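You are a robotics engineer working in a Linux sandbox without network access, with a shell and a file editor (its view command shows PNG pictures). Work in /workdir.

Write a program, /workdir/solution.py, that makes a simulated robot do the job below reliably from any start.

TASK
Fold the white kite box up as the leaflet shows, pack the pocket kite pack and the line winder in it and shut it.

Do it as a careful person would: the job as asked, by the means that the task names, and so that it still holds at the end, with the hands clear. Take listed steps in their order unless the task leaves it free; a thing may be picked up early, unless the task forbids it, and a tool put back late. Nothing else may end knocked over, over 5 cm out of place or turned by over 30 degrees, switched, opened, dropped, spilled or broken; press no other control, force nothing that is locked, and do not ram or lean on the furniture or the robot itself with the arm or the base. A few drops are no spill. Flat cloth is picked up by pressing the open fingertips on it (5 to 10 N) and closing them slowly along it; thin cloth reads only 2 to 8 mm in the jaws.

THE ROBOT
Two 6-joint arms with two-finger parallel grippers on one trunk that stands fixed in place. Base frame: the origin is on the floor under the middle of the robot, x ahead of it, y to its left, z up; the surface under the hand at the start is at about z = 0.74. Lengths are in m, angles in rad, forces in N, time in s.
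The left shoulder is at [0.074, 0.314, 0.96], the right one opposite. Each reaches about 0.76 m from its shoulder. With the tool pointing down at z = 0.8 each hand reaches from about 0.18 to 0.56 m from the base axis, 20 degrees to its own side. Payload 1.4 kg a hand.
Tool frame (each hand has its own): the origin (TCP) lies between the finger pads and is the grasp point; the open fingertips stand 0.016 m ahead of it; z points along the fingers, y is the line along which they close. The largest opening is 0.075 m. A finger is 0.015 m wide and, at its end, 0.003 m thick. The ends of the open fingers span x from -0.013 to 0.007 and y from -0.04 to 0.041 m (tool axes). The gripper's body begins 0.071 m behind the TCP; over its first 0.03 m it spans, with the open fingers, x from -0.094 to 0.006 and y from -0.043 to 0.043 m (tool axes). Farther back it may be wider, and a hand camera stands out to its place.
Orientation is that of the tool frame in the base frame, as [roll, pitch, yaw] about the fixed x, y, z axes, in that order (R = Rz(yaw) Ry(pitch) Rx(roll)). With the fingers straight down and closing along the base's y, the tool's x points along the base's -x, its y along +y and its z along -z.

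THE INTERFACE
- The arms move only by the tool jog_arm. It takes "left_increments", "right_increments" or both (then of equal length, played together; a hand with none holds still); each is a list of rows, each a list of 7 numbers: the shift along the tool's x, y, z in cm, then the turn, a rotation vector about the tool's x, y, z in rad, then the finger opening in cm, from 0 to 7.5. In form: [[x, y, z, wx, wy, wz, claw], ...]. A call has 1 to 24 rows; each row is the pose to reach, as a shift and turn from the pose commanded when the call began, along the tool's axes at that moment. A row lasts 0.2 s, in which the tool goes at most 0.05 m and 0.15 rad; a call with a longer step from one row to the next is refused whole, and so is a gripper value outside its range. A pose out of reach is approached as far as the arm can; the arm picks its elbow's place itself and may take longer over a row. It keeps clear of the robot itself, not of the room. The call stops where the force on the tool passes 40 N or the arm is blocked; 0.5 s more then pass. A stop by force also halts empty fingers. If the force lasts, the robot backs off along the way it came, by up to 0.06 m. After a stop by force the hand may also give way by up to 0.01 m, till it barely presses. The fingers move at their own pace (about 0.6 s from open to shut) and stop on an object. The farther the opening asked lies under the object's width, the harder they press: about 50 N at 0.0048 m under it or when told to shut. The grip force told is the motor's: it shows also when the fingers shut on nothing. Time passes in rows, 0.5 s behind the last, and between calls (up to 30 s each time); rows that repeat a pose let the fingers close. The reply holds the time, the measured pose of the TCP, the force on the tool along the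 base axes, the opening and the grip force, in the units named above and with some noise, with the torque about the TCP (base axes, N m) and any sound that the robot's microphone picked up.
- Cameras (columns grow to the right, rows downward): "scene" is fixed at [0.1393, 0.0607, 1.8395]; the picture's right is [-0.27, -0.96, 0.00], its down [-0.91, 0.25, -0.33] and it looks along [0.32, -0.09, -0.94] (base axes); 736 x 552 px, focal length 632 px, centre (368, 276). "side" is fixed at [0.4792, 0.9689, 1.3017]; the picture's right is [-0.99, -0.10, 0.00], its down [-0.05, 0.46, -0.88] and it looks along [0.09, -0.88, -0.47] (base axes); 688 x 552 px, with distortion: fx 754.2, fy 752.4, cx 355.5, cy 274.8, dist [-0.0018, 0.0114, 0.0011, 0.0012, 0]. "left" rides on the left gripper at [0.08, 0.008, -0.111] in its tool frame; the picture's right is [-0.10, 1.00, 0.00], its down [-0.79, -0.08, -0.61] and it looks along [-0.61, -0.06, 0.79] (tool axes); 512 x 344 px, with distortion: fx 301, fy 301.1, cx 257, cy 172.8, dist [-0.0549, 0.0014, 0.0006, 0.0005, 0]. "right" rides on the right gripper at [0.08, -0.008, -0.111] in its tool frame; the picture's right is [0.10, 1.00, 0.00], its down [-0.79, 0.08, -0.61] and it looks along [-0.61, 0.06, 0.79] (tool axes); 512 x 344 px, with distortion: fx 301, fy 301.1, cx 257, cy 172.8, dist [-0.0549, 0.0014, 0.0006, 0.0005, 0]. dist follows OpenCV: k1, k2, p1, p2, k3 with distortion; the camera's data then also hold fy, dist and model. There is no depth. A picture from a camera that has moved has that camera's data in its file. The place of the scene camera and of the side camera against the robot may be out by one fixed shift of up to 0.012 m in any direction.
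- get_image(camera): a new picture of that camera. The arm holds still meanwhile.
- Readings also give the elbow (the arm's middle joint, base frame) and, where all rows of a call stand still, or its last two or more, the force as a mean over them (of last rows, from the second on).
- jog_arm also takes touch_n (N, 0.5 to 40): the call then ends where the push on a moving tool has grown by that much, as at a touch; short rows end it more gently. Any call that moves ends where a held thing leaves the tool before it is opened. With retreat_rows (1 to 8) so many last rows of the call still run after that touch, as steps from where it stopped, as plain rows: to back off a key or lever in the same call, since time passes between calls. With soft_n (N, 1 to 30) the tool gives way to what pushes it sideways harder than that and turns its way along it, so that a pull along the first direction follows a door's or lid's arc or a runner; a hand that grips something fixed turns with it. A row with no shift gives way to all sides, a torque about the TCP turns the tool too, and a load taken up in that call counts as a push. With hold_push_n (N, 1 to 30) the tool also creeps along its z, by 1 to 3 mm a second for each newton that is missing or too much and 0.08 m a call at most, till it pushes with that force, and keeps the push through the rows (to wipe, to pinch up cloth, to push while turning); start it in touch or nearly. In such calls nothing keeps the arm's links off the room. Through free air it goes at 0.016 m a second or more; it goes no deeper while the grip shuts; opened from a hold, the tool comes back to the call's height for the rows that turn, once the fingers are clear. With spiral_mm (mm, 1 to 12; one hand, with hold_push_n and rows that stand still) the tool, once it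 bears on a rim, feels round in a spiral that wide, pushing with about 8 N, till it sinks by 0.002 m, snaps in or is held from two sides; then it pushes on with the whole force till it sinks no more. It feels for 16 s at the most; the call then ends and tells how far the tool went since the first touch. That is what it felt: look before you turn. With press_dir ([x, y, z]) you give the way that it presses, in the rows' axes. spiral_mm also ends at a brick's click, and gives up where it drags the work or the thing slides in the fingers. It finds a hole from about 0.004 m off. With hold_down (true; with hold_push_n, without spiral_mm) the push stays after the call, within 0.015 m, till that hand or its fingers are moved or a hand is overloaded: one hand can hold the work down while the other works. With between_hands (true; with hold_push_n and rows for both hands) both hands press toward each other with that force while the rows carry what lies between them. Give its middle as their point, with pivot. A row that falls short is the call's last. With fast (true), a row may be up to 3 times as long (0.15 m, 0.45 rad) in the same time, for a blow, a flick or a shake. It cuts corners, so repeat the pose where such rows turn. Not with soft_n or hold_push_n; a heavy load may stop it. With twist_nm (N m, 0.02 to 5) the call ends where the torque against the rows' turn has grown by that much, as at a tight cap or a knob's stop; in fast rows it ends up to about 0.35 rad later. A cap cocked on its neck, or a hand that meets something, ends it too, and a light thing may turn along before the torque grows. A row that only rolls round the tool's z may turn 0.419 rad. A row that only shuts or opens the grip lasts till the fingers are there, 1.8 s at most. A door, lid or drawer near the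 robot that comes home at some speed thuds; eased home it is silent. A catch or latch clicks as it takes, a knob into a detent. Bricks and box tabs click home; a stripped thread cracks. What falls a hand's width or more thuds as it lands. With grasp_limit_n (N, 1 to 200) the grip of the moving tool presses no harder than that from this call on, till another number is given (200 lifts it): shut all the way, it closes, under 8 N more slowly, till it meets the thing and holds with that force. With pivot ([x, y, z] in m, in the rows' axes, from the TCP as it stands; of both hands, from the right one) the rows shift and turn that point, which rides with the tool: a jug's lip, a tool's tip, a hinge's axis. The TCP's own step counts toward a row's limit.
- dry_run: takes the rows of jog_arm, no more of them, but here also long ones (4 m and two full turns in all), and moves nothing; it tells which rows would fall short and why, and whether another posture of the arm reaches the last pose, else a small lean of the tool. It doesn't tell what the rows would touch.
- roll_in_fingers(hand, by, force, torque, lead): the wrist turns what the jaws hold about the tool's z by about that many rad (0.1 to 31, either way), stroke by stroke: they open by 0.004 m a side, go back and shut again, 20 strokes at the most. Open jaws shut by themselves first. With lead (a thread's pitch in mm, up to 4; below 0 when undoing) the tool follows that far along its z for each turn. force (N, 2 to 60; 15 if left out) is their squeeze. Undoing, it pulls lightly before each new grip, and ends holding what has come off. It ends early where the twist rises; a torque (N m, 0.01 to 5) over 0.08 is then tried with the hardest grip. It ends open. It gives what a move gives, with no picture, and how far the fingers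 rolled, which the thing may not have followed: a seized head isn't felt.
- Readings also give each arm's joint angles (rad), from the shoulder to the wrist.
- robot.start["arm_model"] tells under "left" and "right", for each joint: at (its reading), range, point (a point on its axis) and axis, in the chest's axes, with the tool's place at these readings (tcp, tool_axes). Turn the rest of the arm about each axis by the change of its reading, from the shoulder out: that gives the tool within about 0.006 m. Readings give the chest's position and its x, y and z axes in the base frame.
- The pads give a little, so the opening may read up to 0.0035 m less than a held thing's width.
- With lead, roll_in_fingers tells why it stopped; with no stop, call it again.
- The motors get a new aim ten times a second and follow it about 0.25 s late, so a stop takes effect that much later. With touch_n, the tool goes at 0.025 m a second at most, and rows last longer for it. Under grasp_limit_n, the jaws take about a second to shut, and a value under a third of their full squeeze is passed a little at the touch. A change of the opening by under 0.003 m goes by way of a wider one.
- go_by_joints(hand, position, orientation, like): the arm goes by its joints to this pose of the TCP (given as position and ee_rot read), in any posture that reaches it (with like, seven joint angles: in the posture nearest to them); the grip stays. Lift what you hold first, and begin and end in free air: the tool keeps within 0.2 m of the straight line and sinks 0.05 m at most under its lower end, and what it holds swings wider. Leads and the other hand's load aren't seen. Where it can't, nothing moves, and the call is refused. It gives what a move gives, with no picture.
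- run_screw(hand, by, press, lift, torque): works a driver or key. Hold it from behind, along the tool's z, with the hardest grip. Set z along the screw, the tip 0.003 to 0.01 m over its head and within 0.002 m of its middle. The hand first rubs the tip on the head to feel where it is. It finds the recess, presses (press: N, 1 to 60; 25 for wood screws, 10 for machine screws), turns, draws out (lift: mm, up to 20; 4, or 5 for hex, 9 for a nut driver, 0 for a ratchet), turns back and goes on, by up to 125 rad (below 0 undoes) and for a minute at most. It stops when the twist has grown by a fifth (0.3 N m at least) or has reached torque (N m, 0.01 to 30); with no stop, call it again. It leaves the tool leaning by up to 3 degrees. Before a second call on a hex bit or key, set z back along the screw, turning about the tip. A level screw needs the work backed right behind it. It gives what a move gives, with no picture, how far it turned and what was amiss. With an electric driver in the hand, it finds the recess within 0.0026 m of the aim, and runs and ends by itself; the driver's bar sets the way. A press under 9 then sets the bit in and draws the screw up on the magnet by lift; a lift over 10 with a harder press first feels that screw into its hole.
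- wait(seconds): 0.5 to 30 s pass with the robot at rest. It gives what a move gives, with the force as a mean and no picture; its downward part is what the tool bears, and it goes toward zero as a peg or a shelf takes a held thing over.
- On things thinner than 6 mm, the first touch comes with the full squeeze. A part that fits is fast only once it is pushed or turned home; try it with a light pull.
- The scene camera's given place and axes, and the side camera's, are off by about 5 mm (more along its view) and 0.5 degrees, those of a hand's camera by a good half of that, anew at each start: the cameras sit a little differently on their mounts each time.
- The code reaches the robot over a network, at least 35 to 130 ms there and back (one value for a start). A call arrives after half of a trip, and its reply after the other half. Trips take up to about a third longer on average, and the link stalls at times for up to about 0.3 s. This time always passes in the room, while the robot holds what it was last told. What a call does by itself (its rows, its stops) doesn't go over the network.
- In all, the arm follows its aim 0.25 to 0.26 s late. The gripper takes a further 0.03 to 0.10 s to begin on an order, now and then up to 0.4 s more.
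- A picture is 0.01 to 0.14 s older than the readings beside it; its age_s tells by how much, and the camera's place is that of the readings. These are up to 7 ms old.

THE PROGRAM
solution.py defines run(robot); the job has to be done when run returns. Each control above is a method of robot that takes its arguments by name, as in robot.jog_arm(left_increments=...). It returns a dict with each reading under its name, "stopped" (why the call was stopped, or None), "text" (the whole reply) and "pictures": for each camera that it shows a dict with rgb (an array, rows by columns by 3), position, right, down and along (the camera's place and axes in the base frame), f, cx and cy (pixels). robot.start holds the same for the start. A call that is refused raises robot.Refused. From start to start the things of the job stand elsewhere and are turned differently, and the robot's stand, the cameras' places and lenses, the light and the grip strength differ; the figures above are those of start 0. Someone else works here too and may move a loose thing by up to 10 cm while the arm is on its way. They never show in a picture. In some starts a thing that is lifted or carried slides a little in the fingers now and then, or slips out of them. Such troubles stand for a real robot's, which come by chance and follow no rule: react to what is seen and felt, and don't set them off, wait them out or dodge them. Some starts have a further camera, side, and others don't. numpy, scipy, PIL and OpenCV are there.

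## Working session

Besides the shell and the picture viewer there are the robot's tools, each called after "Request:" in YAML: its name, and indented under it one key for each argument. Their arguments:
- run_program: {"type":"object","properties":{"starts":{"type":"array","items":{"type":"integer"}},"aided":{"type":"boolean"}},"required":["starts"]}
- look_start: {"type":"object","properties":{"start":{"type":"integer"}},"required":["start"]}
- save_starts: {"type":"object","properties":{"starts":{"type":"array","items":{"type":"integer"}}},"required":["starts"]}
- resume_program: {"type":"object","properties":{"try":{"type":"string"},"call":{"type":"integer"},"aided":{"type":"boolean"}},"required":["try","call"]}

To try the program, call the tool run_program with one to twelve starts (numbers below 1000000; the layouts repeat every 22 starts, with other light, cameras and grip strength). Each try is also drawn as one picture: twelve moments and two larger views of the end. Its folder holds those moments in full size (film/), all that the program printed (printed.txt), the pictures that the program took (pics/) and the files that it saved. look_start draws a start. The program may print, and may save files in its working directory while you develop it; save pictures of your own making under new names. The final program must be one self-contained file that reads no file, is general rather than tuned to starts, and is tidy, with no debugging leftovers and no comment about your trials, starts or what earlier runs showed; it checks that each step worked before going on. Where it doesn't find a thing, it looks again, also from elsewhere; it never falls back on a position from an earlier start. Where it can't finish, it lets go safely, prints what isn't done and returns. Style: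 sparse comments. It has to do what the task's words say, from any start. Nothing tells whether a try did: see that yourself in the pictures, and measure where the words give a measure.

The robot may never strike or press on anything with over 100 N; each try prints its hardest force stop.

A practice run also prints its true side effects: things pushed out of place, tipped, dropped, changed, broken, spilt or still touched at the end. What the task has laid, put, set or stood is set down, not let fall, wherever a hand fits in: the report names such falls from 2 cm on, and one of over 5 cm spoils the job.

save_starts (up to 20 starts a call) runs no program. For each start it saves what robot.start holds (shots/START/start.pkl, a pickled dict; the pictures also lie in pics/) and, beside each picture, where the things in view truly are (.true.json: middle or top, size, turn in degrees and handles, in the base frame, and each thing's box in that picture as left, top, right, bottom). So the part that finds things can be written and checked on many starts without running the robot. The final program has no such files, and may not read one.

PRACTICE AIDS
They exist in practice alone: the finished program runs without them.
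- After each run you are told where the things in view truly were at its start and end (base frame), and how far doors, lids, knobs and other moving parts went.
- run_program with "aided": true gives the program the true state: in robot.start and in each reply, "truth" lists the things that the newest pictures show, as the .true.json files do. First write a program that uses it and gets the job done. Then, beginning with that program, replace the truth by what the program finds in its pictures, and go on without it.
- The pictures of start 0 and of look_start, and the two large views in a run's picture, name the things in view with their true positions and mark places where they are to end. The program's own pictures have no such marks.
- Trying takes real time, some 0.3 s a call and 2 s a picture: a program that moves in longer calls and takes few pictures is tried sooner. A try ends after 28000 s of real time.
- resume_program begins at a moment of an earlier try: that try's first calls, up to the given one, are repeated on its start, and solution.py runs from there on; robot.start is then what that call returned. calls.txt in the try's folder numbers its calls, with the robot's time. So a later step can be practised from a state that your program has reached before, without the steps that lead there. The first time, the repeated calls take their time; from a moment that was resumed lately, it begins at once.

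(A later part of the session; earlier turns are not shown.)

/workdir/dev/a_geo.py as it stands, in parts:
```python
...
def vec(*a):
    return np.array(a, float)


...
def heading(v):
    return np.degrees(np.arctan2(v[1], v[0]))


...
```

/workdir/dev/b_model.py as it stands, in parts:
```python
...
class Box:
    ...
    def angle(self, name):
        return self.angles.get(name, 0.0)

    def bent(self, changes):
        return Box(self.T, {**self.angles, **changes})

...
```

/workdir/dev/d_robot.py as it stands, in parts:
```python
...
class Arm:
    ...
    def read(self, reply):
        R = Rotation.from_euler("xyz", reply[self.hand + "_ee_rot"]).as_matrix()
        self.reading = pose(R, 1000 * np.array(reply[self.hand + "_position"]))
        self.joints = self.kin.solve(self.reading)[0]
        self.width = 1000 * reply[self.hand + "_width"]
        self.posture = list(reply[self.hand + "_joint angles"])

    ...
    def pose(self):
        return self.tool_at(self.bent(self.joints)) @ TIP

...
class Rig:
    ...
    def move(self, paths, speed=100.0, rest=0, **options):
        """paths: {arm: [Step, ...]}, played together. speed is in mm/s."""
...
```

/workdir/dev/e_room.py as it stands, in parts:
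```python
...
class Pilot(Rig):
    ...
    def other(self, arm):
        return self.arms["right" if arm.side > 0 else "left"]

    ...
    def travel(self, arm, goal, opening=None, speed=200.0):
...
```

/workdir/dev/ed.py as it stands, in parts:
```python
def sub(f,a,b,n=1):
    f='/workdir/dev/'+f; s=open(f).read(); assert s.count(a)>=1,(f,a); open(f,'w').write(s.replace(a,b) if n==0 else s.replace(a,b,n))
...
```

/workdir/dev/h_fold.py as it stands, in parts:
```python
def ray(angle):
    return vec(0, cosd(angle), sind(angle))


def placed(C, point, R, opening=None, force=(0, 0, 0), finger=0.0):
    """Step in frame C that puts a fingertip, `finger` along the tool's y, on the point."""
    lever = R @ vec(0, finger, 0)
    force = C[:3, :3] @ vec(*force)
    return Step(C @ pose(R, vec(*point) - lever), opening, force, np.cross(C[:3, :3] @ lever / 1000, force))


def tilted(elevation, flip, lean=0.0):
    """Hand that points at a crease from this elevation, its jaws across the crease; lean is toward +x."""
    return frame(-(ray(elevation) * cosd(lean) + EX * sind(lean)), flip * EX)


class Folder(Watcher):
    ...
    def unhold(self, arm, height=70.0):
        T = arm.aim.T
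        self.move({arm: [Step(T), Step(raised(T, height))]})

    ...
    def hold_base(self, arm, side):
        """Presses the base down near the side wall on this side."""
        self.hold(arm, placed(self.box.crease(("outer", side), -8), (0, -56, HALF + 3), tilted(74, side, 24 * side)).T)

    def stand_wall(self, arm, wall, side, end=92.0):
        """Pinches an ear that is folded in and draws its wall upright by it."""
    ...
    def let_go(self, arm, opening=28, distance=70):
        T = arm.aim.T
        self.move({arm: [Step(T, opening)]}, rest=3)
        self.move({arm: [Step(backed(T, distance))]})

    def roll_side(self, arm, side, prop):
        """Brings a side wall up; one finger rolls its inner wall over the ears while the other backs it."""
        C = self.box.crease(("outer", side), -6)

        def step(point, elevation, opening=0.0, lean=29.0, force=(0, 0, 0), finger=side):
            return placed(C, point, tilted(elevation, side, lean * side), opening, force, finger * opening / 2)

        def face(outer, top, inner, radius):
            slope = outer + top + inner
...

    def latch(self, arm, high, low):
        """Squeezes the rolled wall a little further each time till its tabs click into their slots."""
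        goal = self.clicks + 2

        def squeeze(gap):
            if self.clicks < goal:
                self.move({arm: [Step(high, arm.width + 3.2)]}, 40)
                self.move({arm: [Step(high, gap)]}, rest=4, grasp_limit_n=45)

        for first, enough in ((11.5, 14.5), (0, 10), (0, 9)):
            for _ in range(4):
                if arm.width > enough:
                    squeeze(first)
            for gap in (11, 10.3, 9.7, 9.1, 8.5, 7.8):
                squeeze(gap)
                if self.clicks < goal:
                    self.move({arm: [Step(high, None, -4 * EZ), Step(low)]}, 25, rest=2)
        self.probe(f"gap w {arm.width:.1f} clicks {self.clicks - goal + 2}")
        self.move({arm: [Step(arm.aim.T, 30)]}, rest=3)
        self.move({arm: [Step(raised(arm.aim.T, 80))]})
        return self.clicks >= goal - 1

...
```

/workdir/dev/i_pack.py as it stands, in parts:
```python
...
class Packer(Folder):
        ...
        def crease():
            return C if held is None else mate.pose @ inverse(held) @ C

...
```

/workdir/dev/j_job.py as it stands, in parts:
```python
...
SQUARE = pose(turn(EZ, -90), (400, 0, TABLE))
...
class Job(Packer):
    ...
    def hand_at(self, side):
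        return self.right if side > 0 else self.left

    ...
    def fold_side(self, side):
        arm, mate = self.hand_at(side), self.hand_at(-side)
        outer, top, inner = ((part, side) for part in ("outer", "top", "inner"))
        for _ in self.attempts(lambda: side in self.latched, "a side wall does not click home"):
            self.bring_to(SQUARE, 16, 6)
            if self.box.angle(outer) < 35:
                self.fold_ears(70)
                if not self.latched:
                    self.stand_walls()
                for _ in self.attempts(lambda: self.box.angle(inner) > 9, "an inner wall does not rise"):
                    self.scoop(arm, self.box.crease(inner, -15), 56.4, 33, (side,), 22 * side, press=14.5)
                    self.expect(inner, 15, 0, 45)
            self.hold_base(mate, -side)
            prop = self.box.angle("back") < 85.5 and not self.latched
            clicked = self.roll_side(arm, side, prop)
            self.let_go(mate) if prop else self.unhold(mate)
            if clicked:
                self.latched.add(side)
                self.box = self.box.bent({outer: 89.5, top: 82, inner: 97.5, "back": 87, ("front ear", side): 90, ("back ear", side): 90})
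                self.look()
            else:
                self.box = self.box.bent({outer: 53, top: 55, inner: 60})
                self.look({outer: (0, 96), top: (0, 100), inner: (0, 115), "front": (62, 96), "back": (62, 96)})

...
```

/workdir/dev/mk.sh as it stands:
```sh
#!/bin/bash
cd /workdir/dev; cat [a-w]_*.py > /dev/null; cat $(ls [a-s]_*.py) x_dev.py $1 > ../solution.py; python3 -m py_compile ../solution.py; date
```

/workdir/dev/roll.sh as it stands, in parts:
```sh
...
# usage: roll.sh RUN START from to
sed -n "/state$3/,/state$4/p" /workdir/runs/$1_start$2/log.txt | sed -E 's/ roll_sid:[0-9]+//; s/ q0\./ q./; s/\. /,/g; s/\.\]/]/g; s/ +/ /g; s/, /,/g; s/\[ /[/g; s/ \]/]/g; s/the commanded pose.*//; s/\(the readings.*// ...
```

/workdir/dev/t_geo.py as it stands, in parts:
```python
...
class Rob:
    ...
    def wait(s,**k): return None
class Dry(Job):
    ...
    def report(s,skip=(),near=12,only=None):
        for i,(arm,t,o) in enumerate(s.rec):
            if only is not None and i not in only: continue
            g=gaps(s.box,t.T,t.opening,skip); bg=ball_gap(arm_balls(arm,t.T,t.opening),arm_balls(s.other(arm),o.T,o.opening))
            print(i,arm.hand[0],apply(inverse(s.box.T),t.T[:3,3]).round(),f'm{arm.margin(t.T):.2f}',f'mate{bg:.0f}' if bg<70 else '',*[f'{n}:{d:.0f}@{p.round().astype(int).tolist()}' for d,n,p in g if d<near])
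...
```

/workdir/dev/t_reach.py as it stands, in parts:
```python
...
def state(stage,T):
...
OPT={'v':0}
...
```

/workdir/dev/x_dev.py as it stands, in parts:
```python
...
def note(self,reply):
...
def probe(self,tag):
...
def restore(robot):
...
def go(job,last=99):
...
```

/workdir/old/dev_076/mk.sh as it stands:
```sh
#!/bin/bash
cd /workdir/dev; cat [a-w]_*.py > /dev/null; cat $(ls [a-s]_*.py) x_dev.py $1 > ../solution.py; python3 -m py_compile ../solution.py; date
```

```bash
cd /workdir && ls runs | tail -2 && sed -E 's/ roll_sid:[0-9]+//; s/ q0\./ q./; s/\. /,/g; s/\.\]/]/g; s/ +/ /g; s/, /,/g; s/\[ /[/g; s/ \]/]/g; s/the commanded pose.*//; s/\(the readings.*//' runs/077_start40/log.txt | cut -c1-170 | head -75
```

```text
076_start56
077_start40
restored 076_start40 6 1.1
308 go [403,-1] -90 e[-4,1]-0 fe+=87 be+=87(+3) fe-=87(+2) be-=87(+2) F88 B82 q.73
325 fold_side [402,-5] -89 e[-4,0]-1 i+=13(-4) F87 B81 q.74
342 fold_side [402,-9] -89 e[-5,1]-1 i+=26(-3) F86 B80 q.75
347 [402,-9] -89 front=86 back=80 lid=9 | r w0.0/0 g39.7 [206,-5,4] e[1.8 0.9 0.2] F[-1,0,-0]
349 [402,-9] -89 o+=14 t+=9 i+=45 | r w0.0/0 g39.0 [175,-6,56] e[0.2 0.4 -0.6] F[-0,-1,2]
351 [402,-9] -89 o+=31 i+=47 | r w63.5/64 g0.0 [176,-6,53] e[1.8 0.1 -3.1] F[0,-0,1]
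353 [402,-9] -89 o+=66 t+=12 i+=102 | r w63.7/64 g0.6 [101,-8,49] e[0.2 -1.8 -1.4] F[-2,1,-3]
360 [406,-7] -91 back=87 fe+=89 o+=63 t+=10 i+=108 be-=91 | r w60.1/60 g2.3 [96,1,48] e[-3.8 6.5 11.2] F[-0,2,-8]
362 [406,-6] -91 fe+=95 be+=88 o+=65 t+=5 i+=113 | r w52.2/52 g3.4 [86,7,49] e[-2.7 13.4 18.1] F[-5,5,-11]
 NOTE 364 roll_side:1352 stopped in row 8 (right hand): the held thing left the tool; 
365 [421,14] -89 tilt 2 back=91 fe+=91 o+=76 i+=115 be-=94 | r w28.4/28 g3.1 [72,27,61] e[-9.2 33,37.5] F[-4,3,-7]
368 rolled [421,14] -89 tilt 2 front=88
 l tip [-109.1 33,35.1] aim [-109.1 33,35.1] F [0,0,0] w 2.3
 r tip [72.4 27,61,] aim [81.6 -6,23.6] F [-4.3 3.1 -7.5] w 28.4
369 squeeze:1362 [421,14] -89 tilt 2 front=92 fe+=114 o+=86 i+=117 | r w32.4/32 g6.6 [60,26,57] e[-29.7 32.4 33.9] F[-3,5,-10]
371 squeeze:1363 [418,12] -89 fe+=90 be+=90 o+=90 i+=138 | r w13.9/12 g26.8 [65,24,50] e[-24.6 30.4 26.3] F[-1,1,-6]
373 squeeze:1362 [417,8] -89 front=91 | r w18.3/17 g9.3 [68,18,42] e[-22,24.4 19,] F[0,-0,-3]
375 squeeze:1363 [416,8] -89 i+=130 | r w12.8/11 g16.6 [71,18,42] e[-19.2 24.2 18.5] F[0,-0,-3]
377 latch:1372 [416,8] -89 i+=127 | r w11.6/11 g8.9 [70,18,41] e[-19.4 24.3 29,] F[-2,3,-11]
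379 squeeze:1362 [411,1] -90 i+=129 be-=92 | r w15.6/15 g6.5 [78,6,30] e[-12.3 12.5 6.1] F[1,-1,1]
381 squeeze:1363 [411,1] -90 i+=124 | r w10.9/10 g6.1 [80,6,29] e[-10.3 12,6,] F[1,-1,1]
383 latch:1372 [411,2] -91 i+=122 | r w10.6/10 g4.2 [78,6,27] e[-12,11.7 14.7] F[-2,3,-7]
385 squeeze:1362 [409,1] -92 i+=124 | r w13.8/14 g1.0 [80,-0,26] e[-10.4 5.9 2.3] F[1,-1,1]
387 squeeze:1363 [409,1] -92 | r w10.8/10 g8.6 [80,-0,26] e[-9.9 5.6 2.3] F[1,-1,1]
389 latch:1372 [409,1] -91 back=90 i+=121 | r w10.3/10 g5.5 [79,0,25] e[-10.6 6.4 12.7] F[-2,3,-8]
391 squeeze:1362 [409,0] -92 | r w13.4/14 g0.7 [80,-4,23] e[-9.6 2.3 -0.7] F[1,-1,2]
 NOTE 393 latch:1370 stopped in row 4 (right hand): the held thing left the tool; 
394 squeeze:1363 [409,-6] -90 i+=123 be-=91 | r w10.0/9 g10.7 [86,-2,25] e[-3.5 4.3 1.4] F[0,-1,1]
396 latch:1372 [408,-6] -90 i+=120 | r w9.3/9 g7.2 [87,-2,24] e[-3.2 4.4 11.1] F[-1,2,-7]
398 squeeze:1362 [408,-6] -90 | r w12.4/12 g0.9 [86,-3,24] e[-3.7 3.2 0.1] F[1,-1,2]
400 squeeze:1363 [408,-6] -90 | r w9.1/8 g9.9 [88,-3,24] e[-2,3.3 0.6] F[0,-1,1]
 NOTE 402 latch:1372 stopped in row 4 (right hand): the held thing left the tool; 
403 latch:1372 [409,-7] -89 | r w9.3/8 g6.4 [88,-4,20] e[-2.2 1.8 7.6] F[-1,2,-5]
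405 squeeze:1362 [408,-9] -89 | r w12.5/12 g0.7 [89,-6,23] e[-1.2 -0.2 -0.3] F[0,-0,1]
407 squeeze:1363 [408,-9] -90 | r w8.6/8 g20.8 [90,-7,24] e[0.2 -1.4 0.1] F[0,0,0]
409 latch:1372 [408,-8] -90 | r w8.6/8 g21.4 [89,-6,21] e[-1,-0.3 8.8] F[-1,2,-6]
411 squeeze:1362 [408,-9] -89 | r w11.8/12 g0.5 [90,-7,24] e[0.1 -0.5 0.1] F[-0,0,-0]
413 squeeze:1363 [408,-10] -89 | r w11.1/11 g1.5 [90,-6,24] e[-0.1 -0.4 0.5] F[0,0,0]
415 latch:1372 [408,-9] -89 | r w11.1/11 g1.7 [89,-5,20] e[-1,0.7 7.1] F[-1,2,-5]
417 squeeze:1362 [409,-10] -89 i+=122 | r w14.2/14 g0.3 [90,-6,24] e[-0.2 0,0,] F[-0,0,-0]
 NOTE 419 latch:1370 stopped in row 3 (right hand): the held thing left the tool; 
420 squeeze:1363 [409,-9] -89 | r w10.8/10 g3.7 [90,-7,23] e[-0.1 -0.7 -0.1] F[0,1,-0]
422 latch:1372 [409,-9] -89 i+=121 | r w10.6/10 g2.2 [89,-6,18] e[-0.9 0.3 5.8] F[-1,2,-4]
424 squeeze:1362 [409,-10] -89 i+=123 be-=89 | r w13.8/14 g0.6 [89,-6,21] e[-0.7 -0.5 -2.3] F[0,-0,2]
 NOTE 426 latch:1370 stopped in row 3 (right hand): the held thing left the tool; 
427 squeeze:1363 [409,-9] -89 | r w10.1/10 g4.3 [90,-8,22] e[-0.1 -1.5 -2,] F[0,-1,1]
429 latch:1372 [408,-8] -89 i+=120 | r w9.8/10 g2.7 [89,-7,18] e[-1.1 -0.9 5,] F[-1,2,-4]
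431 squeeze:1362 [408,-10] -89 | r w13.0/13 g1.1 [90,-7,21] e[-0.1 -1.1 -2.6] F[1,-1,2]
 NOTE 433 latch:1370 stopped in row 2 (right hand): the held thing left the tool; 
434 squeeze:1363 [408,-10] -89 i+=122 | r w9.9/9 g7.7 [91,-7,22] e[1.1 -1.5 -1.4] F[0,-0,0]
436 latch:1372 [409,-9] -89 i+=120 | r w9.3/9 g4.2 [90,-7,20] e[0.5 -1.5 7.3] F[-2,3,-7]
438 squeeze:1362 [408,-10] -89 | r w12.5/12 g1.0 [91,-8,22] e[0.8 -1.9 -1.9] F[0,-0,1]
 NOTE 440 latch:1370 stopped in row 4 (right hand): the held thing left the tool; 
 NOTE 441 latch:1370 stopped in row 2 (right hand): the held thing left the tool; 
 NOTE 442 latch:1370 stopped in row 1 (right hand): the held thing left the tool; 
442 squeeze:1363 [410,-9] -89 i+=122 | r w10.7/11 g5.6 [89,-8,22] e[0,0,0] F[0,0,0]
444 latch:1372 [410,-9] -89 | r w11.0/11 g1.2 [90,-6,16] e[-0.3 -0.5 3.1] F[-1,1,-3]
446 squeeze:1362 [410,-11] -88 | r w14.1/14 g0.8 [90,-8,20] e[0.6 -1.6 -3.6] F[1,-1,2]
448 squeeze:1363 [410,-10] -89 | r w8.3/8 g48.7 [91,-9,20] e[1.6 -2.7 -3.7] F[1,-1,2]
450 latch:1372 [410,-9] -89 | r w8.3/8 g49.2 [91,-8,18] e[0.9 -1.8 5.8] F[-1,2,-5]
452 squeeze:1362 [411,-11] -88 w-=-2 | r w12.0/12 g4.9 [91,-8,20] e[0.8 -1.8 -3.2] F[0,-1,2]
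 NOTE 454 latch:1370 stopped in row 2 (right hand): the held thing left the tool; 
455 squeeze:1363 [410,-10] -88 | r w11.2/11 g2.7 [91,-9,20] e[0.7 -2.6 -3.3] F[1,-1,2]
 NOTE 457 latch:1372 stopped in row 3 (right hand): the held thing left the tool; 
458 latch:1372 [410,-10] -88 i+=121 | r w11.1/11 g2.0 [90,-7,16] e[-0.3 -1.4 3.9] F[-1,2,-4]
460 squeeze:1362 [411,-11] -88 | r w14.2/14 g0.7 [90,-8,20] e[0.6 -2,-3.5] F[0,-0,2]
 NOTE 462 latch:1370 stopped in row 3 (right hand): the held thing left the tool; 
463 squeeze:1363 [410,-11] -88 | r w10.8/10 g4.1 [92,-9,20] e[2.2 -3,-3.5] F[-0,0,1]
465 latch:1372 [411,-10] -88 | r w10.6/10 g2.5 [91,-7,17] e[1,-1.1 4.2] F[-1,2,-4]
467 squeeze:1362 [411,-11] -88 back=88 | r w13.8/14 g1.3 [91,-8,20] e[1.4 -1.8 -3.5] F[0,-1,2]
469 squeeze:1363 [411,-11] -88 i+=123 | r w10.2/10 g8.9 [92,-9,21] e[1.8 -2.5 -2.4] F[0,-1,1]
 NOTE 471 latch:1372 stopped in row 3 (right hand): the held thing left the tool; 
472 latch:1372 [411,-10] -88 i+=120 | r w9.3/10 g3.8 [91,-8,18] e[1.5 -2.3 5.7] F[-1,3,-6]
474 squeeze:1362 [411,-11] -88 front=89 i+=121 | r w12.4/12 g0.9 [92,-8,20] e[2.2 -2.3 -3.2] F[-0,0,1]
```

```bash
cd /workdir
cat dev/ed.py; cat dev/t_reach.py; python3 - <<'E'
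exec(open('/workdir/dev/ed.py').read())
import re
s=open('/workdir/dev/h_fold.py').read()
a=s.index('    def roll_side(self'); b=s.index('    def latch(self')
new='''    def crease_top(self, arm, side):
        """Pinches the inner wall together with the narrow top strip and breaks the creases below them. The inner wall's own
        crease would give way first under a push."""
        C = self.box.crease(("outer", side), -12)

        def under(y, z, elevation=40, lean=0):
            return placed(C, (0, y, z), tilted(elevation, side, lean * side), 34, finger=-side * 17)

        def step(outer, elevation, opening=0):
            return placed(C, 59 * ray(outer) + 2 * ray(elevation), tilted(elevation, side, 22 * side), opening)

        self.travel(arm, under(150, 22).T, 34)
        self.move({arm: [under(y, z) for y, z in ((138, 8), (132, 3.5), (126, 1.5), (111, 1.5))]}, 36)
        self.move({arm: [under(95, 7, 41, 6), under(80, 13, 44, 16), step(30, 48, 34)]}, 50)
        self.move({arm: [step(30, 48)]}, rest=5, grasp_limit_n=50)
        self.move({arm: [step(*row) for row in np.linspace((30, 48), (26, 116), 7)[1:]]}, 60)
        self.note(self.robot.wait(seconds=3))
        self.move({arm: [step(*row) for row in np.linspace((26, 116), (78, 124), 5)[1:]]}, 60, rest=8)
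        self.move({arm: [step(*row) for row in np.linspace((78, 124), (42, 92), 4)[1:]]}, 60)
        self.let_go(arm, 30, 80)

    def roll_side(self, arm, side, prop):
        """Brings a side wall up; one finger rolls its inner wall over the ears while the other backs it."""
        C = self.box.crease(("outer", side), -6)

        def step(point, elevation, opening=0.0, lean=29.0, force=(0, 0, 0)):
            return placed(C, point, tilted(elevation, side, lean * side), opening, force, side * opening / 2)

        def face(outer, top, inner, radius):
            slope = outer + top + inner
            return 59 * ray(outer) + 6.8 * ray(outer + top) + radius * ray(slope) + 3 * ray(slope - 90), ray(slope + 90)

        def push(shape, force, *hand):
            point, normal = face(*shape)
            return step(point, *hand, force=force * normal)

        def span(shape, backing):
            point, gap = face(*shape)[0], vec(0, *backing) - face(*shape)[0]
            return step(point, heading(gap[1:]) + 90, np.linalg.norm(gap))

        self.travel(arm, step((0, 78, 72), 44, 60, 14).T, 60)
        self.move({arm: [push((42, 45, 10, 17), 0, 44, 60, 14), push((62, 52, 14, 16), 1.5, 46, 60, 20),
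                         push((80, 55, 16, 14), 2, 50, 60), push((90, 60, 18, 13), 2.5, 53, 60)]}, 50)
        if prop:
            self.unhold(self.other(arm))
            self.stand_wall(self.other(arm), "back", -side, 87.5)
        self.move({arm: [push((90, top, 22, 12), 4, 55, 60) for top in (75, 90, 105)]}, 20, rest=3)
        self.move({arm: [push((90, 98, 35, 24), 2.5, 56, 52)]}, 30)
        self.move({arm: [span((90, 96, 50, 34), (4, 22)), span((90, 94, 62, 39), (2, 20))]}, 30)
        self.probe("rolled")
        return self.latch(arm, *(step((0, -3.4, z), 90).T for z in (22, 11)))

'''
open('/workdir/dev/h_fold.py','w').write(s[:a]+new+s[b:])
sub('j_job.py','''            self.hold_base(mate, -side)
''','''            self.hold_base(mate, -side)
            if self.box.angle(outer) < 35:
                self.crease_top(arm, side)
                self.box = self.box.bent({outer: 42, top: 45, inner: 10})
''')
E
cat > dev/e2.py <<'E'
def run(robot):
    OPT.update(cap=480, probe=(), film=('crease_top','let_go','roll_side','latch','squeeze'), cams=('any',), tries=1)
    go(restore(robot),6)
E
dev/mk.sh e2.py
```

```text
def sub(f,a,b,n=1):
    f='/workdir/dev/'+f; s=open(f).read(); assert s.count(a)>=1,(f,a); open(f,'w').write(s.replace(a,b) if n==0 else s.replace(a,b,n))
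def fn(f,name,text):
    """replace method/function `name` (or insert before it if text starts with +)"""
    import re
    f='/workdir/dev/'+f; s=open(f).read(); m=re.search(r'^( *)def '+name+r'\(',s,re.M); a=m.start(); ind=len(m.group(1))
    e=re.search(r'\n\n+(?= {0,%d}\S)'%ind,s[a:]); b=a+e.start() if e else len(s.rstrip('\n'))
    if text.startswith('+'): s=s[:a]+text[1:].strip('\n')+'\n\n'+('\n' if ind==0 else '')+s[a:]
    elif text=='': s=s[:a]+s[b:].lstrip('\n')
    else: s=s[:a]+text.strip('\n')+s[b:]
    open(f,'w').write(s)
exec(open('/workdir/dev/t_geo.py').read())
def state(stage,T):
    a={}
    if stage>=1: a.update({'front':87,('front ear',1):-12,('front ear',-1):-12})
    if stage>=2: a.update({'back':83,('back ear',1):-5,('back ear',-1):-5})
    if stage>=3: a.update({(w+' ear',s):88 for w in('front','back') for s in (1,-1)}); a.update(front=80,back=75)
    if stage>=4: a.update(front=86,back=85)
    if stage>=5: a.update({(p,s):v for p,v in(('outer',89.5),('top',83),('inner',96.5)) for s in(1,-1)}); a.update(back=88,front=87)
    if stage>=6: a.update({('wing',1):91,('wing',-1):91})
    if stage>=7: a.update(tuck=68,lid=2)
    if stage>=8: a.update(lid=36)
    return Box(T,a)
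OPT={'v':0}
def A(j): return j.arms['left'],j.arms['right']
S=[('scoop front',0,ACROSS,lambda j,l,r:j.scoop(l,j.box.crease('front',45),58.8)),
('pinch front',0,ACROSS,lambda j,l,r:j.pinch_fold(l,j.box.crease('front',30),28,159,-20)),
('tip',1,ACROSS,lambda j,l,r:j.tip_up(l)),
('push',1,ACROSS,lambda j,l,r:(j.level_base(l),j.push_back_wall(r))),
('swing',1,ACROSS,lambda j,l,r:(j.box.angles.update(back=61),j.swing_back_wall(l,149))),
]+[(f'ear {w} {s}',2,SQUARE,lambda j,l,r,w=w,s=s:(j.fold_ear(j.hand_at(s),w,s))) for w in('front','back') for s in(1,-1)]+[
('floor',2,SQUARE,lambda j,l,r:j.hold_floor(l))]+[
(f'stand {w} {s}',3,SQUARE,lambda j,l,r,w=w,s=s:(j.stand_wall(j.hand_at(s),w,s,93),j.let_go(j.hand_at(s)))) for w in('front','back') for s in(1,-1)]+[
(f'scoop {s}',4,SQUARE,lambda j,l,r,s=s:j.scoop(j.hand_at(s),j.box.crease(('inner',s),-15),56.4,33,(s,),22*s)) for s in(1,-1)]+[
(f'base {s}',4,SQUARE,lambda j,l,r,s=s:j.hold_base(j.hand_at(s),s)) for s in(1,-1)]+[
(f'roll {s}',4,SQUARE,lambda j,l,r,s=s:j.roll_side(j.hand_at(s),s,False)) for s in(1,-1)]+[
('regain',4,SQUARE,lambda j,l,r:(j.box.angles.update({('outer',1):52,('top',1):56,('inner',1):61}),j.roll_side(r,1,False))),
('hold tuck',5,SQUARE,lambda j,l,r:(j.hold_tuck(l),j.let_go(l,34,45))),
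('wing',5,SQUARE,lambda j,l,r:j.fold_wing(r,152)),
('tuck',6,SQUARE,lambda j,l,r:j.fold_tuck(r)),
('rim',6,SQUARE,lambda j,l,r:(j.hold_rim(l),j.unhold(l))),
('lower',7,SQUARE,lambda j,l,r:j.lower_lid(r)),
('shut',8,SQUARE,lambda j,l,r:(j.tuck_in(r),j.press_lid(r,8)))]
Arm.pose=property(lambda s:s.aim.T if hasattr(s,'aim') else s.tool_at(s.joints)@TIP)
Job.squeezed=lambda s,a:110
def run_stroke(f,stage,T):
    j=Dry(state(stage,T))
    try: f(j,*A(j))
    except Trouble as e: return j,-9
    return j,min(a.margin(t.T) for a,t,o in j.rec)
def table(names=None):
  for name,stage,T,f in S:
    if names and not name.startswith(names): continue
    j,m=run_stroke(f,stage,T)
    ms=[a.margin(t.T) for a,t,o in j.rec]; i=int(np.argmin(ms)) if ms else 0
    out=[run_stroke(f,stage,pose(None,(dx,dy,0))@T@pose(turn(EZ,da)))[1] for dx,dy,da in((-15,0,0),(15,0,0),(0,-15,0),(0,15,0),(0,0,-5),(0,0,5))]
    print(f'{name:14} m={m:.2f} step {i}/{len(ms)}',why(j.rec[i][0],j.rec[i][1].T)[0] if ms else '',np.array(out))
if __name__=='__main__':
    print(np.degrees(L.kin.range).round().T); table(tuple(sys.argv[1:]))
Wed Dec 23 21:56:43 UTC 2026
```

```bash
cd /workdir && cat dev/t_geo.py && python3 - <<'E'
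exec(open('/workdir/dev/ed.py').read())
sub('t_reach.py',"(f'roll {s}',4,","(f'crease {s}',4,SQUARE,lambda j,l,r,s=s:j.crease_top(j.hand_at(s),s)) for s in(1,-1)]+[\n(f'roll {s}',4,")
E
python3 dev/t_reach.py crease roll
```

```text
exec(open('/workdir/dev/t_lib.py').read())
def short(n): return n if isinstance(n,str) else ''.join(w[0] for w in n[0].split())+'+-'[n[1]<0]
def gaps(b,T,w,skip=()):
    pts=skin(w); P=apply(T,pts); out=[(P[:,2].min()-740,'table',pts[P[:,2].argmin()])]
    for n,Tp,o in zip(NAMES,b.poses(),OUTLINES):
        if n in skip: continue
        p=apply(inverse(Tp),P); e=np.roll(o,-1,0)-o; d=p[:,None,:2]-o; d-=e*np.clip((d*e).sum(2)/(e*e).sum(1),0,1)[...,None]
        D=np.sqrt(np.where(inside(o,p),0,(d*d).sum(2).min(1))+p[:,2]**2)-HALF; out.append((D.min(),short(n),pts[D.argmin()]))
    return sorted(out,key=lambda r:r[0])
class Rob:
    start=st
    def wait(s,**k): return None
class Dry(Job):
    def __init__(s,b):
        super().__init__(Rob()); s.box=b; s.rec=[]
        for a in s.arms.values(): a.aim=Step(s.rest_pose(a),0)
    def note(s,r): pass
    def probe(s,t): pass
    def travel(s,arm,T,opening=None,speed=0): s.move({arm:[Step(T,opening)]})
    def move(s,paths,*a,**k):
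        for i in range(max(map(len,paths.values()))):
            for arm,p in paths.items():
                t=p[min(i,len(p)-1)]; arm.aim=Step(t.T,arm.aim.opening if t.opening is None else t.opening); arm.width=max(arm.aim.opening,3); s.rec.append((arm,arm.aim,s.other(arm).aim))
        return True
    def report(s,skip=(),near=12,only=None):
        for i,(arm,t,o) in enumerate(s.rec):
            if only is not None and i not in only: continue
            g=gaps(s.box,t.T,t.opening,skip); bg=ball_gap(arm_balls(arm,t.T,t.opening),arm_balls(s.other(arm),o.T,o.opening))
            print(i,arm.hand[0],apply(inverse(s.box.T),t.T[:3,3]).round(),f'm{arm.margin(t.T):.2f}',f'mate{bg:.0f}' if bg<70 else '',*[f'{n}:{d:.0f}@{p.round().astype(int).tolist()}' for d,n,p in g if d<near])
def mk(x,y,yaw,front=0,back=0,ears=(0,0,0,0),**k):
    b=box(x,y,yaw,front=front,back=back,**k); b.angles.update(dict(zip([('front ear',1),('back ear',1),('front ear',-1),('back ear',-1)],ears))); return b
[[-148.  -88.    2.  -88.    2. -118.]
 [ 173.  118.  175.   88.  178.  118.]]
crease 1       m=0.56 step 18/24 [ 45.  46.  85.  56. 129.  41.] [0.56 0.55 0.61 0.5  0.46 0.57]
crease -1      m=0.56 step 18/24 [ 45.  46.  85.  56. 129.  41.] [0.56 0.55 0.5  0.61 0.57 0.46]
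roll 1         m=0.58 step 3/87 [ 14.  22. 142. -26.  65.  35.] [0.52 0.65 0.57 0.6  0.5  0.68]
roll -1        m=0.58 step 3/87 [ 14.  22. 142. -26.  65.  35.] [0.52 0.65 0.6  0.57 0.68 0.5 ]
```

```bash
cd /workdir && python3 - <<'E'
exec(open('/workdir/dev/t_reach.py').read().split("if __name__")[0])
b=state(4,SQUARE); b.angles.update(back=80,lid=9)
j=Dry(b); j.hold_base(j.left,-1); n=len(j.rec); j.crease_top(j.right,1)
j.report(skip=[(p,1) for p in('outer','top','inner')],near=14,only=range(n,99))
E
```

```text
4 r [232. -12.  37.] m0.68 
5 r [220. -12.  23.] m0.67  table:7@[-7, -20, 0]
6 r [214. -12.  18.] m0.67  table:3@[-7, -20, 0]
7 r [208. -12.  16.] m0.67  table:1@[-7, -20, 0]
8 r [193. -12.  16.] m0.66  table:1@[-7, -20, 0]
9 r [177. -12.  21.] m0.67  table:6@[8, -20, 0]
10 r [161. -12.  27.] m0.77  table:11@[8, -20, 0]
11 r [146. -12.  32.] m0.66 
12 r [146. -12.  32.] m0.66 
13 r [146. -12.  32.] m0.70 
14 r [146. -12.  32.] m0.76 
15 r [146. -12.  31.] m0.85 
16 r [146. -12.  31.] m0.95 
17 r [146. -12.  30.] m1.08 mate67
18 r [145. -12.  29.] m0.94 mate29
19 r [138. -12.  40.] m0.85 mate14
20 r [129. -12.  50.] m0.75 mate-2
21 r [117. -12.  57.] m0.66 mate-20
22 r [104. -12.  61.] m0.56 mate-39 fe+:10@[8, 4, -7]
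23 r [117. -12.  57.] m0.81 mate9
24 r [128. -12.  51.] m1.04 mate59
25 r [137. -12.  43.] m0.98 
26 r [137. -12.  43.] m0.98 
27 r [134. -42. 117.] m0.96 
```

```bash
cd /workdir && python3 - <<'E'
exec(open('/workdir/dev/ed.py').read())
sub('h_fold.py','''        self.move({arm: [step(*row) for row in np.linspace((30, 48), (26, 116), 7)[1:]]}, 60)
        self.note(self.robot.wait(seconds=3))
        self.move({arm: [step(*row) for row in np.linspace((26, 116), (78, 124), 5)[1:]]}, 60, rest=8)
        self.move({arm: [step(*row) for row in np.linspace((78, 124), (42, 92), 4)[1:]]}, 60)
''','''        for a, b, pause in (((30, 48), (78, 94), 8), ((78, 94), (24, 114), 12), ((24, 114), (38, 86), 0)):
            self.move({arm: [step(*row) for row in np.linspace(a, b, 6)[1:]]}, 60, rest=pause)
''')
exec(open('/workdir/dev/t_reach.py').read().split("if __name__")[0])
E
dev/mk.sh e2.py; python3 - <<'E'
exec(open('/workdir/dev/t_reach.py').read().split("if __name__")[0])
b=state(4,SQUARE); b.angles.update(back=80,lid=9)
j=Dry(b); j.hold_base(j.left,-1); n=len(j.rec); j.crease_top(j.right,1)
j.report(skip=[(p,1) for p in('outer','top','inner')],near=14,only=range(n+8,99))
E
```

```text
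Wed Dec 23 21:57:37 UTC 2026
12 r [146. -12.  32.] m0.66 
13 r [140. -12.  41.] m0.70 
14 r [133. -12.  48.] m0.77 
15 r [124. -12.  54.] m0.86 
16 r [115. -12.  58.] m0.97 
17 r [105. -12.  61.] m1.09  fe+:11@[8, 3, 0]
18 r [116. -12.  58.] m1.06 mate66
19 r [126. -12.  53.] m1.04 mate59
20 r [134. -12.  46.] m1.02 mate52
21 r [141. -12.  37.] m1.00 mate44
22 r [146. -12.  27.] m0.99 mate36
23 r [145. -12.  30.] m1.06 mate53
24 r [144. -12.  33.] m1.07 
25 r [143. -12.  35.] m1.01 
26 r [141. -12.  38.] m0.95 
27 r [140. -12.  40.] m0.91 
28 r [140. -12.  40.] m0.91 
29 r [145. -42. 114.] m0.91 
```

Request:
resume_program:
  try: "076_start40"
  call: 303
  aided: true

```text
start 40: the program ran to its end; ended at 879 s after 180 calls; force stops 0; side effects: gift box left back ear is still touched; gift box right inner is still touched; gift box left dust is still touched; picture: runs/078_start40/film.png
truly, at the start (base frame, m): white kite box middle [0.372, 0.039, 0.741], turned -79.0 degrees; pocket kite pack middle [0.34, 0.377, 0.749], turned -138.0 degrees; white kite box inside top [0.376, 0.04, 0.743], turned -79.0 degrees; line winder middle [0.372, -0.349, 0.748], turned 50.0 degrees; white kite box left front ear middle [0.267, 0.136, 0.741], turned to -0.0 degrees (shut 90.0, open 0.0); white kite box left wall top middle [0.343, 0.192, 0.741], turned to 0.0 degrees (shut 90.0, open 0.0); white kite box left outer wall middle [0.349, 0.16, 0.741], turned to -0.0 degrees (shut 90.0, open 0.0); white kite box left inner wall middle [0.337, 0.224, 0.741], turned to 0.0 degrees (shut 90.0, open 0.0); white kite box right front ear middle [0.31, -0.089, 0.741], turned to -0.0 degrees (shut 90.0, open 0.0); white kite box left back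 ear middle [0.434, 0.168, 0.741], turned to 0.0 degrees (shut 90.0, open 0.0); white kite box front wall middle [0.288, 0.023, 0.741], turned to 0.0 degrees (shut 90.0, open 0.0); white kite box right outer wall middle [0.394, -0.082, 0.741], turned to -0.0 degrees (shut 90.0, open 0.0); white kite box right wall top middle [0.401, -0.114, 0.741], turned to 0.0 degrees (shut 90.0, open 0.0); white kite box right inner wall middle [0.407, -0.146, 0.741], turned to 0.0 degrees (shut 90.0, open 0.0); white kite box back wall middle [0.456, 0.055, 0.741], turned to -0.0 degrees (shut 90.0, open 0.0); white kite box left lid wing middle [0.521, 0.173, 0.741], turned to 0.0 degrees (shut 90.0, open 0.0)
truly, at the end (base frame, m): white kite box middle [0.414, -0.007, 0.742], turned -88.0 degrees; pocket kite pack middle [0.34, 0.377, 0.749], turned -138.0 degrees; white kite box inside top [0.418, -0.007, 0.743], turned -88.0 degrees; line winder middle [0.372, -0.349, 0.748], turned 50.0 degrees; white kite box right front ear middle [0.384, -0.098, 0.771], turned to 89.4 degrees (shut 90.0, open 0.0); white kite box left back ear middle [0.443, 0.085, 0.772], turned to 88.1 degrees (shut 90.0, open 0.0); white kite box right outer wall middle [0.417, -0.1, 0.771], turned to 89.1 degrees (shut 90.0, open 0.0); white kite box right inner wall middle [0.417, -0.087, 0.777], turned to 110.9 degrees (shut 90.0, open 0.0); white kite box right wall top middle [0.417, -0.098, 0.803], turned to 53.1 degrees (shut 90.0, open 0.0); white kite box left front ear middle [0.376, 0.083, 0.772], turned to 86.4 degrees (shut 90.0, open 0.0); white kite box left outer wall middle [0.409, 0.116, 0.743], turned to 0.8 degrees (shut 90.0, open 0.0); white kite box right back ear middle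 [0.451, -0.096, 0.772], turned to 89.4 degrees (shut 90.0, open 0.0); white kite box left wall top middle [0.407, 0.149, 0.743], turned to 0.0 degrees (shut 90.0, open 0.0); white kite box left lid wing middle [0.467, 0.099, 0.857], turned to -1.1 degrees (shut 90.0, open 0.0); white kite box front wall middle [0.355, -0.009, 0.771], turned to 86.6 degrees (shut 90.0, open 0.0); white kite box back wall middle [0.472, -0.004, 0.772], turned to 86.0 degrees (shut 90.0, open 0.0)
truly, parts that move: white kite box left front ear turns from 90 (shut) to 0 (open) degrees: -0 at the start, -0 to 86.9 on the way, 86.4 at the end; white kite box left wall top turns from 90 (shut) to 0 (open) degrees: 0 at the start, 0 to 0.1 on the way, 0 at the end; white kite box left outer wall turns from 90 (shut) to 0 (open) degrees: -0 at the start, -0 to 1 on the way, 0.8 at the end; white kite box left inner wall turns from 90 (shut) to 0 (open) degrees: 0 at the start, 0 to 0 on the way, 0 at the end; white kite box right front ear turns from 90 (shut) to 0 (open) degrees: -0 at the start, -0 to 91.3 on the way, 89.4 at the end; white kite box left back ear turns from 90 (shut) to 0 (open) degrees: 0 at the start, 0 to 92.8 on the way, 88.1 at the end; white kite box front wall turns from 90 (shut) to 0 (open) degrees: 0 at the start, 0 to 87.6 on the way, 86.6 at the end; white kite box right outer wall turns from 90 (shut) to 0 (open) degrees: -0 at the start, -0.2 to 90.4 on the way, 89.1 at the end
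```

```bash
cd /workdir && cat > dev/lg.sh <<'E'
#!/bin/bash
# usage: lg.sh RUN_startS from to [width]
sed -E 's/ (roll_sid|crease_t|squeeze|latch|let_go):[0-9]+//; s/ q0\./ q./; s/\. /,/g; s/\.\]/]/g; s/ +/ /g; s/, /,/g; s/\[ /[/g; s/ \]/]/g; s/the commanded pose.*//; s/\(the readings.*//' /workdir/runs/$1/log.txt | grep -v "held thing left" | sed -n "$2,$3p" | cut -c1-${4:-150}
E
chmod +x dev/lg.sh; dev/lg.sh 078_start40 1 45
```

```text
restored 076_start40 6 0.9
308 go [403,-1] -90 e[-4,1]-0 fe+=87 be+=87(+2) fe-=87(+2) be-=87(+2) F88 B82 q.72
325 fold_side [403,-5] -89 e[-5,1]-1 i+=13(-3) F87 B81 q.74
330 [403,-5] -89 front=87 back=81 lid=9 | r w34.3/34 g0.0 [199,-9,18] e[5.9 2.7 1.7] F[-3,0,-0]
332 [403,-5] -89 o+=11 t+=7 i+=27 | r w34.4/34 g0.4 [150,-10,31] e[4.6 1.8 -1.6] F[-1,-1,0]
334 [403,-5] -89 o+=22 t+=17 i+=13 | r w2.5/0 g58.5 [152,-10,29] e[6.3 2.2 -3.6] F[-1,-0,0]
336 [403,-5] -89 o+=72 t+=14 i+=10 | r w2.3/0 g57.8 [111,-10,65] e[5.5 1.8 3.7] F[-2,2,-3]
338 [403,-5] -89 o+=22 t+=84 | r w2.3/0 g57.8 [146,-9,31] e[-0.8 2.5 3.6] F[-0,1,-2]
340 [403,-5] -89 o+=32 t+=50 i+=6 | r w2.2/0 g57.0 [144,-8,41] e[4.1 3.6 0.7] F[0,-1,1]
342 [403,-5] -89 t+=45 i+=14 | r w30.2/30 g0.1 [142,-12,40] e[1.6 0.3 -0.3] F[-0,-0,0]
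344 [403,-5] -89 | r w30.2/30 g0.1 [147,-43,112] e[2.4 -1.4 -2.2] F[-1,0,0]
347 [403,-5] -89 o+=76 t+=79 i+=26 | r w60.3/60 g0.2 [100,-10,49] e[0.6 -4.3 -2.4] F[-0,-0,-0]
354 [407,-3] -91 back=86 o+=72 i+=34 be-=91 | r w60.7/60 g2.7 [97,-1,47] e[-2.6 5.3 10.3] F[-1,3,-9]
356 [407,-3] -91 fe+=88 t+=76 i+=37 | r w51.9/52 g1.7 [83,8,48] e[-5.4 14.4 17.1] F[-3,3,-7]
358 [408,1] -92 be+=89 o+=88 t+=49 i+=104 be-=93 | r w27.3/28 g0.9 [76,4,33] e[-5.2 10.5 9.3] F[-1,1,-3]
360 [406,-1] -92 i+=107 | r w30.4/30 g0.3 [80,1,29] e[-9.4 6.6 5.4] F[0,0,-1]
362 [406,-2] -92 o+=90 t+=57 i+=116 | r w14.7/12 g0.1 [87,1,28] e[-3.1 7,4.4] F[-0,-0,-1]
364 [406,-2] -92 | r w17.8/18 g0.4 [86,-0,28] e[-4,5.9 4.1] F[-0,0,-0]
366 [406,-2] -92 i+=118 | r w11.8/12 g1.0 [86,-0,28] e[-3.5 5.9 4.1] F[-0,0,-0]
368 [406,-2] -92 i+=116 | r w14.9/15 g1.0 [86,-0,27] e[-3.7 5.9 3.9] F[-0,0,-0]
370 [406,-2] -92 fe+=90 i+=120 | r w11.2/11 g1.3 [87,-0,27] e[-3.3 5.8 3.8] F[-0,0,-0]
372 [406,-3] -92 t+=58 | r w11.1/11 g0.6 [88,-2,16] e[-2.3 3.9 3.9] F[-0,1,-2]
374 [405,-6] -92 t+=56 i+=118 | r w14.2/14 g0.4 [89,-5,22] e[-0.7 0.7 -1.4] F[0,-0,1]
376 [406,-6] -92 t+=58 | r w13.5/10 g0.7 [91,-5,24] e[0.8 1.2 0.3] F[0,-0,0]
378 [407,-5] -91 i+=120 be-=91 | r w10.4/10 g1.6 [90,-3,17] e[-0.3 2.6 4.4] F[-0,0,-2]
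380 [406,-7] -91 i+=118 | r w13.5/14 g0.8 [90,-6,21] e[0.6 -0,-2.3] F[1,-1,2]
383 [406,-6] -91 t+=60 i+=119 | r w9.6/10 g3.4 [91,-6,22] e[1.1 0.4 -1.6] F[0,-1,2]
385 [406,-5] -91 | r w9.6/10 g3.2 [90,-5,18] e[-0.3 0.5 5.3] F[-1,2,-4]
387 [406,-6] -91 i+=117 | r w12.8/13 g0.8 [89,-6,20] e[-0.4 -0.1 -3.2] F[1,-1,3]
390 [406,-6] -91 i+=119 | r w9.1/9 g9.4 [90,-6,21] e[0.2 0.2 -2.6] F[1,-1,2]
392 [406,-5] -91 | r w9.1/9 g9.5 [89,-5,18] e[-0.5 0.8 5.7] F[-1,2,-4]
394 [405,-6] -92 i+=118 | r w12.2/12 g0.9 [89,-8,21] e[-0.5 -1.7 -2.9] F[0,-0,1]
397 [407,-6] -90 t+=58 i+=120 | r w9.7/10 g3.8 [91,-5,23] e[0,0,0] F[0,0,0]
399 [408,-5] -90 | r w9.7/10 g2.8 [89,-6,15] e[-1.1 -0.1 3,] F[-1,1,-2]
401 [407,-7] -90 i+=118 | r w12.9/13 g0.6 [90,-9,21] e[0.4 -3.2 -2.9] F[0,-0,1]
403 [407,-7] -90 t+=60 i+=120 | r w9.1/8 g9.1 [91,-9,21] e[1.4 -3,-2.6] F[0,-1,1]
405 [408,-6] -90 | r w9.0/8 g8.7 [90,-7,18] e[-0.1 -1.5 5.2] F[-1,2,-5]
407 [407,-6] -90 t+=56 | r w12.2/12 g0.4 [90,-9,20] e[0.4 -3.4 -3.9] F[1,-1,2]
409 [407,-6] -90 t+=58 | r w10.6/11 g2.4 [91,-9,20] e[0.9 -3.4 -3.8] F[1,-1,2]
411 [407,-5] -90 | r w10.4/11 g1.5 [89,-9,16] e[-0.4 -2.6 3.7] F[-1,2,-4]
413 [408,-7] -90 i+=118 | r w13.6/14 g0.8 [90,-9,20] e[-0.3 -2.8 -3.8] F[1,-1,2]
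415 [407,-6] -90 i+=120 | r w9.9/10 g3.7 [91,-9,20] e[0.7 -3,-3,] F[0,-1,2]
417 [407,-5] -90 t+=60 | r w9.7/10 g3.0 [90,-8,17] e[-0.1 -2.5 4.2] F[-1,2,-5]
419 [408,-7] -90 t+=58 i+=118 | r w12.8/13 g1.0 [90,-9,20] e[0.2 -2.8 -3.9] F[1,-1,2]
421 [408,-6] -90 i+=120 | r w9.2/10 g6.2 [91,-8,22] e[0.6 -2.5 -1.8] F[0,-0,1]
```

```bash
cd /workdir && grep -l "squeeze:\|rolled" runs/0[4-7]*/log.txt runs/0[4-7]*/printed.txt 2>/dev/null | tr '\n' ' '; echo; f=$(grep -l "squeeze:" runs/07[0-5]*/log.txt | head -1); echo $f; d=$(basename $(dirname $f)); dev/lg.sh $d 1 400 | awk '/state6/{p=1} p' | head -42
```

```text
runs/070_start10/log.txt runs/070_start13/log.txt runs/070_start14/log.txt runs/070_start15/log.txt runs/070_start16/log.txt runs/070_start17/log.txt runs/070_start19/log.txt runs/070_start20/log.txt runs/070_start21/log.txt runs/077_start40/log.txt runs/078_start40/log.txt 
runs/070_start21/log.txt
== state6 at call 286: stand the long walls up (cpu 26)
303 fold_side [402,-5] -90 e[-2,2]-0 t+=-2 i+=13(-2) F87 B85 q.66
321 rolled [401,-4] -90 be+=89 o+=89 t+=98 i+=56 be-=90
 l tip [-90.9 26.6 33.6] aim [-90,25.9 33.9] F [-0,-0.1 0.2] w 2.5
 r tip [80.7 -3.8 26.2] aim [81.6 -6,23.6] F [-0.3 0.5 -1.1] w 27.5
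330 fold_side [396,-3] -94 e[-3,2]-0 fe+=88(+4) be+=85(+5) o+=51 t+=57(-11) i+=29(+17) be-=85 F88 B85 q.61
 TRACKFAIL i+ t+
344 rolled [421,40] -94 back=92 be+=131 o+=80 t+=70 i+=42
 l tip [-91.4 24.7 32.8] aim [-90,25.9 33.9] F [0.2 -0.1 0,] w 0.0
 r tip [46.3 17,59.7] aim [81.6 -6,23.6] F [-3.3 4.5 -11.3] w 29.5
 346 gap 0 w 22.7 clicks 0 z 63
 348 gap 0 w 0.0 clicks 0 z 
 349 gap soft w 0.0 clicks 0 z 
 350 gap bear w 0.0 clicks 0 z 
 352 gap 11 w 11.0 clicks 0 z 24
 353 gap bear w 11.0 clicks 0 z 11
 355 gap 10.3 w 10.0 clicks 0 z 22
 356 gap bear w 10.0 clicks 0 z 12
 358 gap 9.7 w 10.0 clicks 0 z 24
 359 gap bear w 10.0 clicks 0 z 10
 361 gap 9.1 w 10.0 clicks 0 z 24
 362 gap bear w 10.0 clicks 0 z 11
 364 gap 8.5 w 8.0 clicks 0 z 25
 365 gap bear w 8.0 clicks 0 z 11
 367 gap 7.8 w 8.0 clicks 0 z 23
 368 gap bear w 8.0 clicks 0 z 11
 370 gap 7 w 6.3 clicks 0 z 25
 371 gap bear w 6.3 clicks 0 z 11
 373 gap 11 w 11.2 clicks 0 z 24
 374 gap bear w 11.2 clicks 0 z 12
 376 gap 10.3 w 10.3 clicks 0 z 24
 377 gap bear w 10.3 clicks 0 z 10
 379 gap 9.7 w 10.3 clicks 0 z 24
 380 gap bear w 10.3 clicks 0 z 11
 382 gap 9.1 w 8.5 clicks 0 z 22
 383 gap bear w 8.5 clicks 0 z 13
 385 gap 8.5 w 9.0 clicks 0 z 25
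 386 gap bear w 9.0 clicks 0 z 12
 388 gap 7.8 w 8.0 clicks 0 z 24
 389 gap bear w 8.0 clicks 0 z 11
 391 gap 7 w 6.3 clicks 0 z 23
 392 gap bear w 6.3 clicks 0 z 12
```

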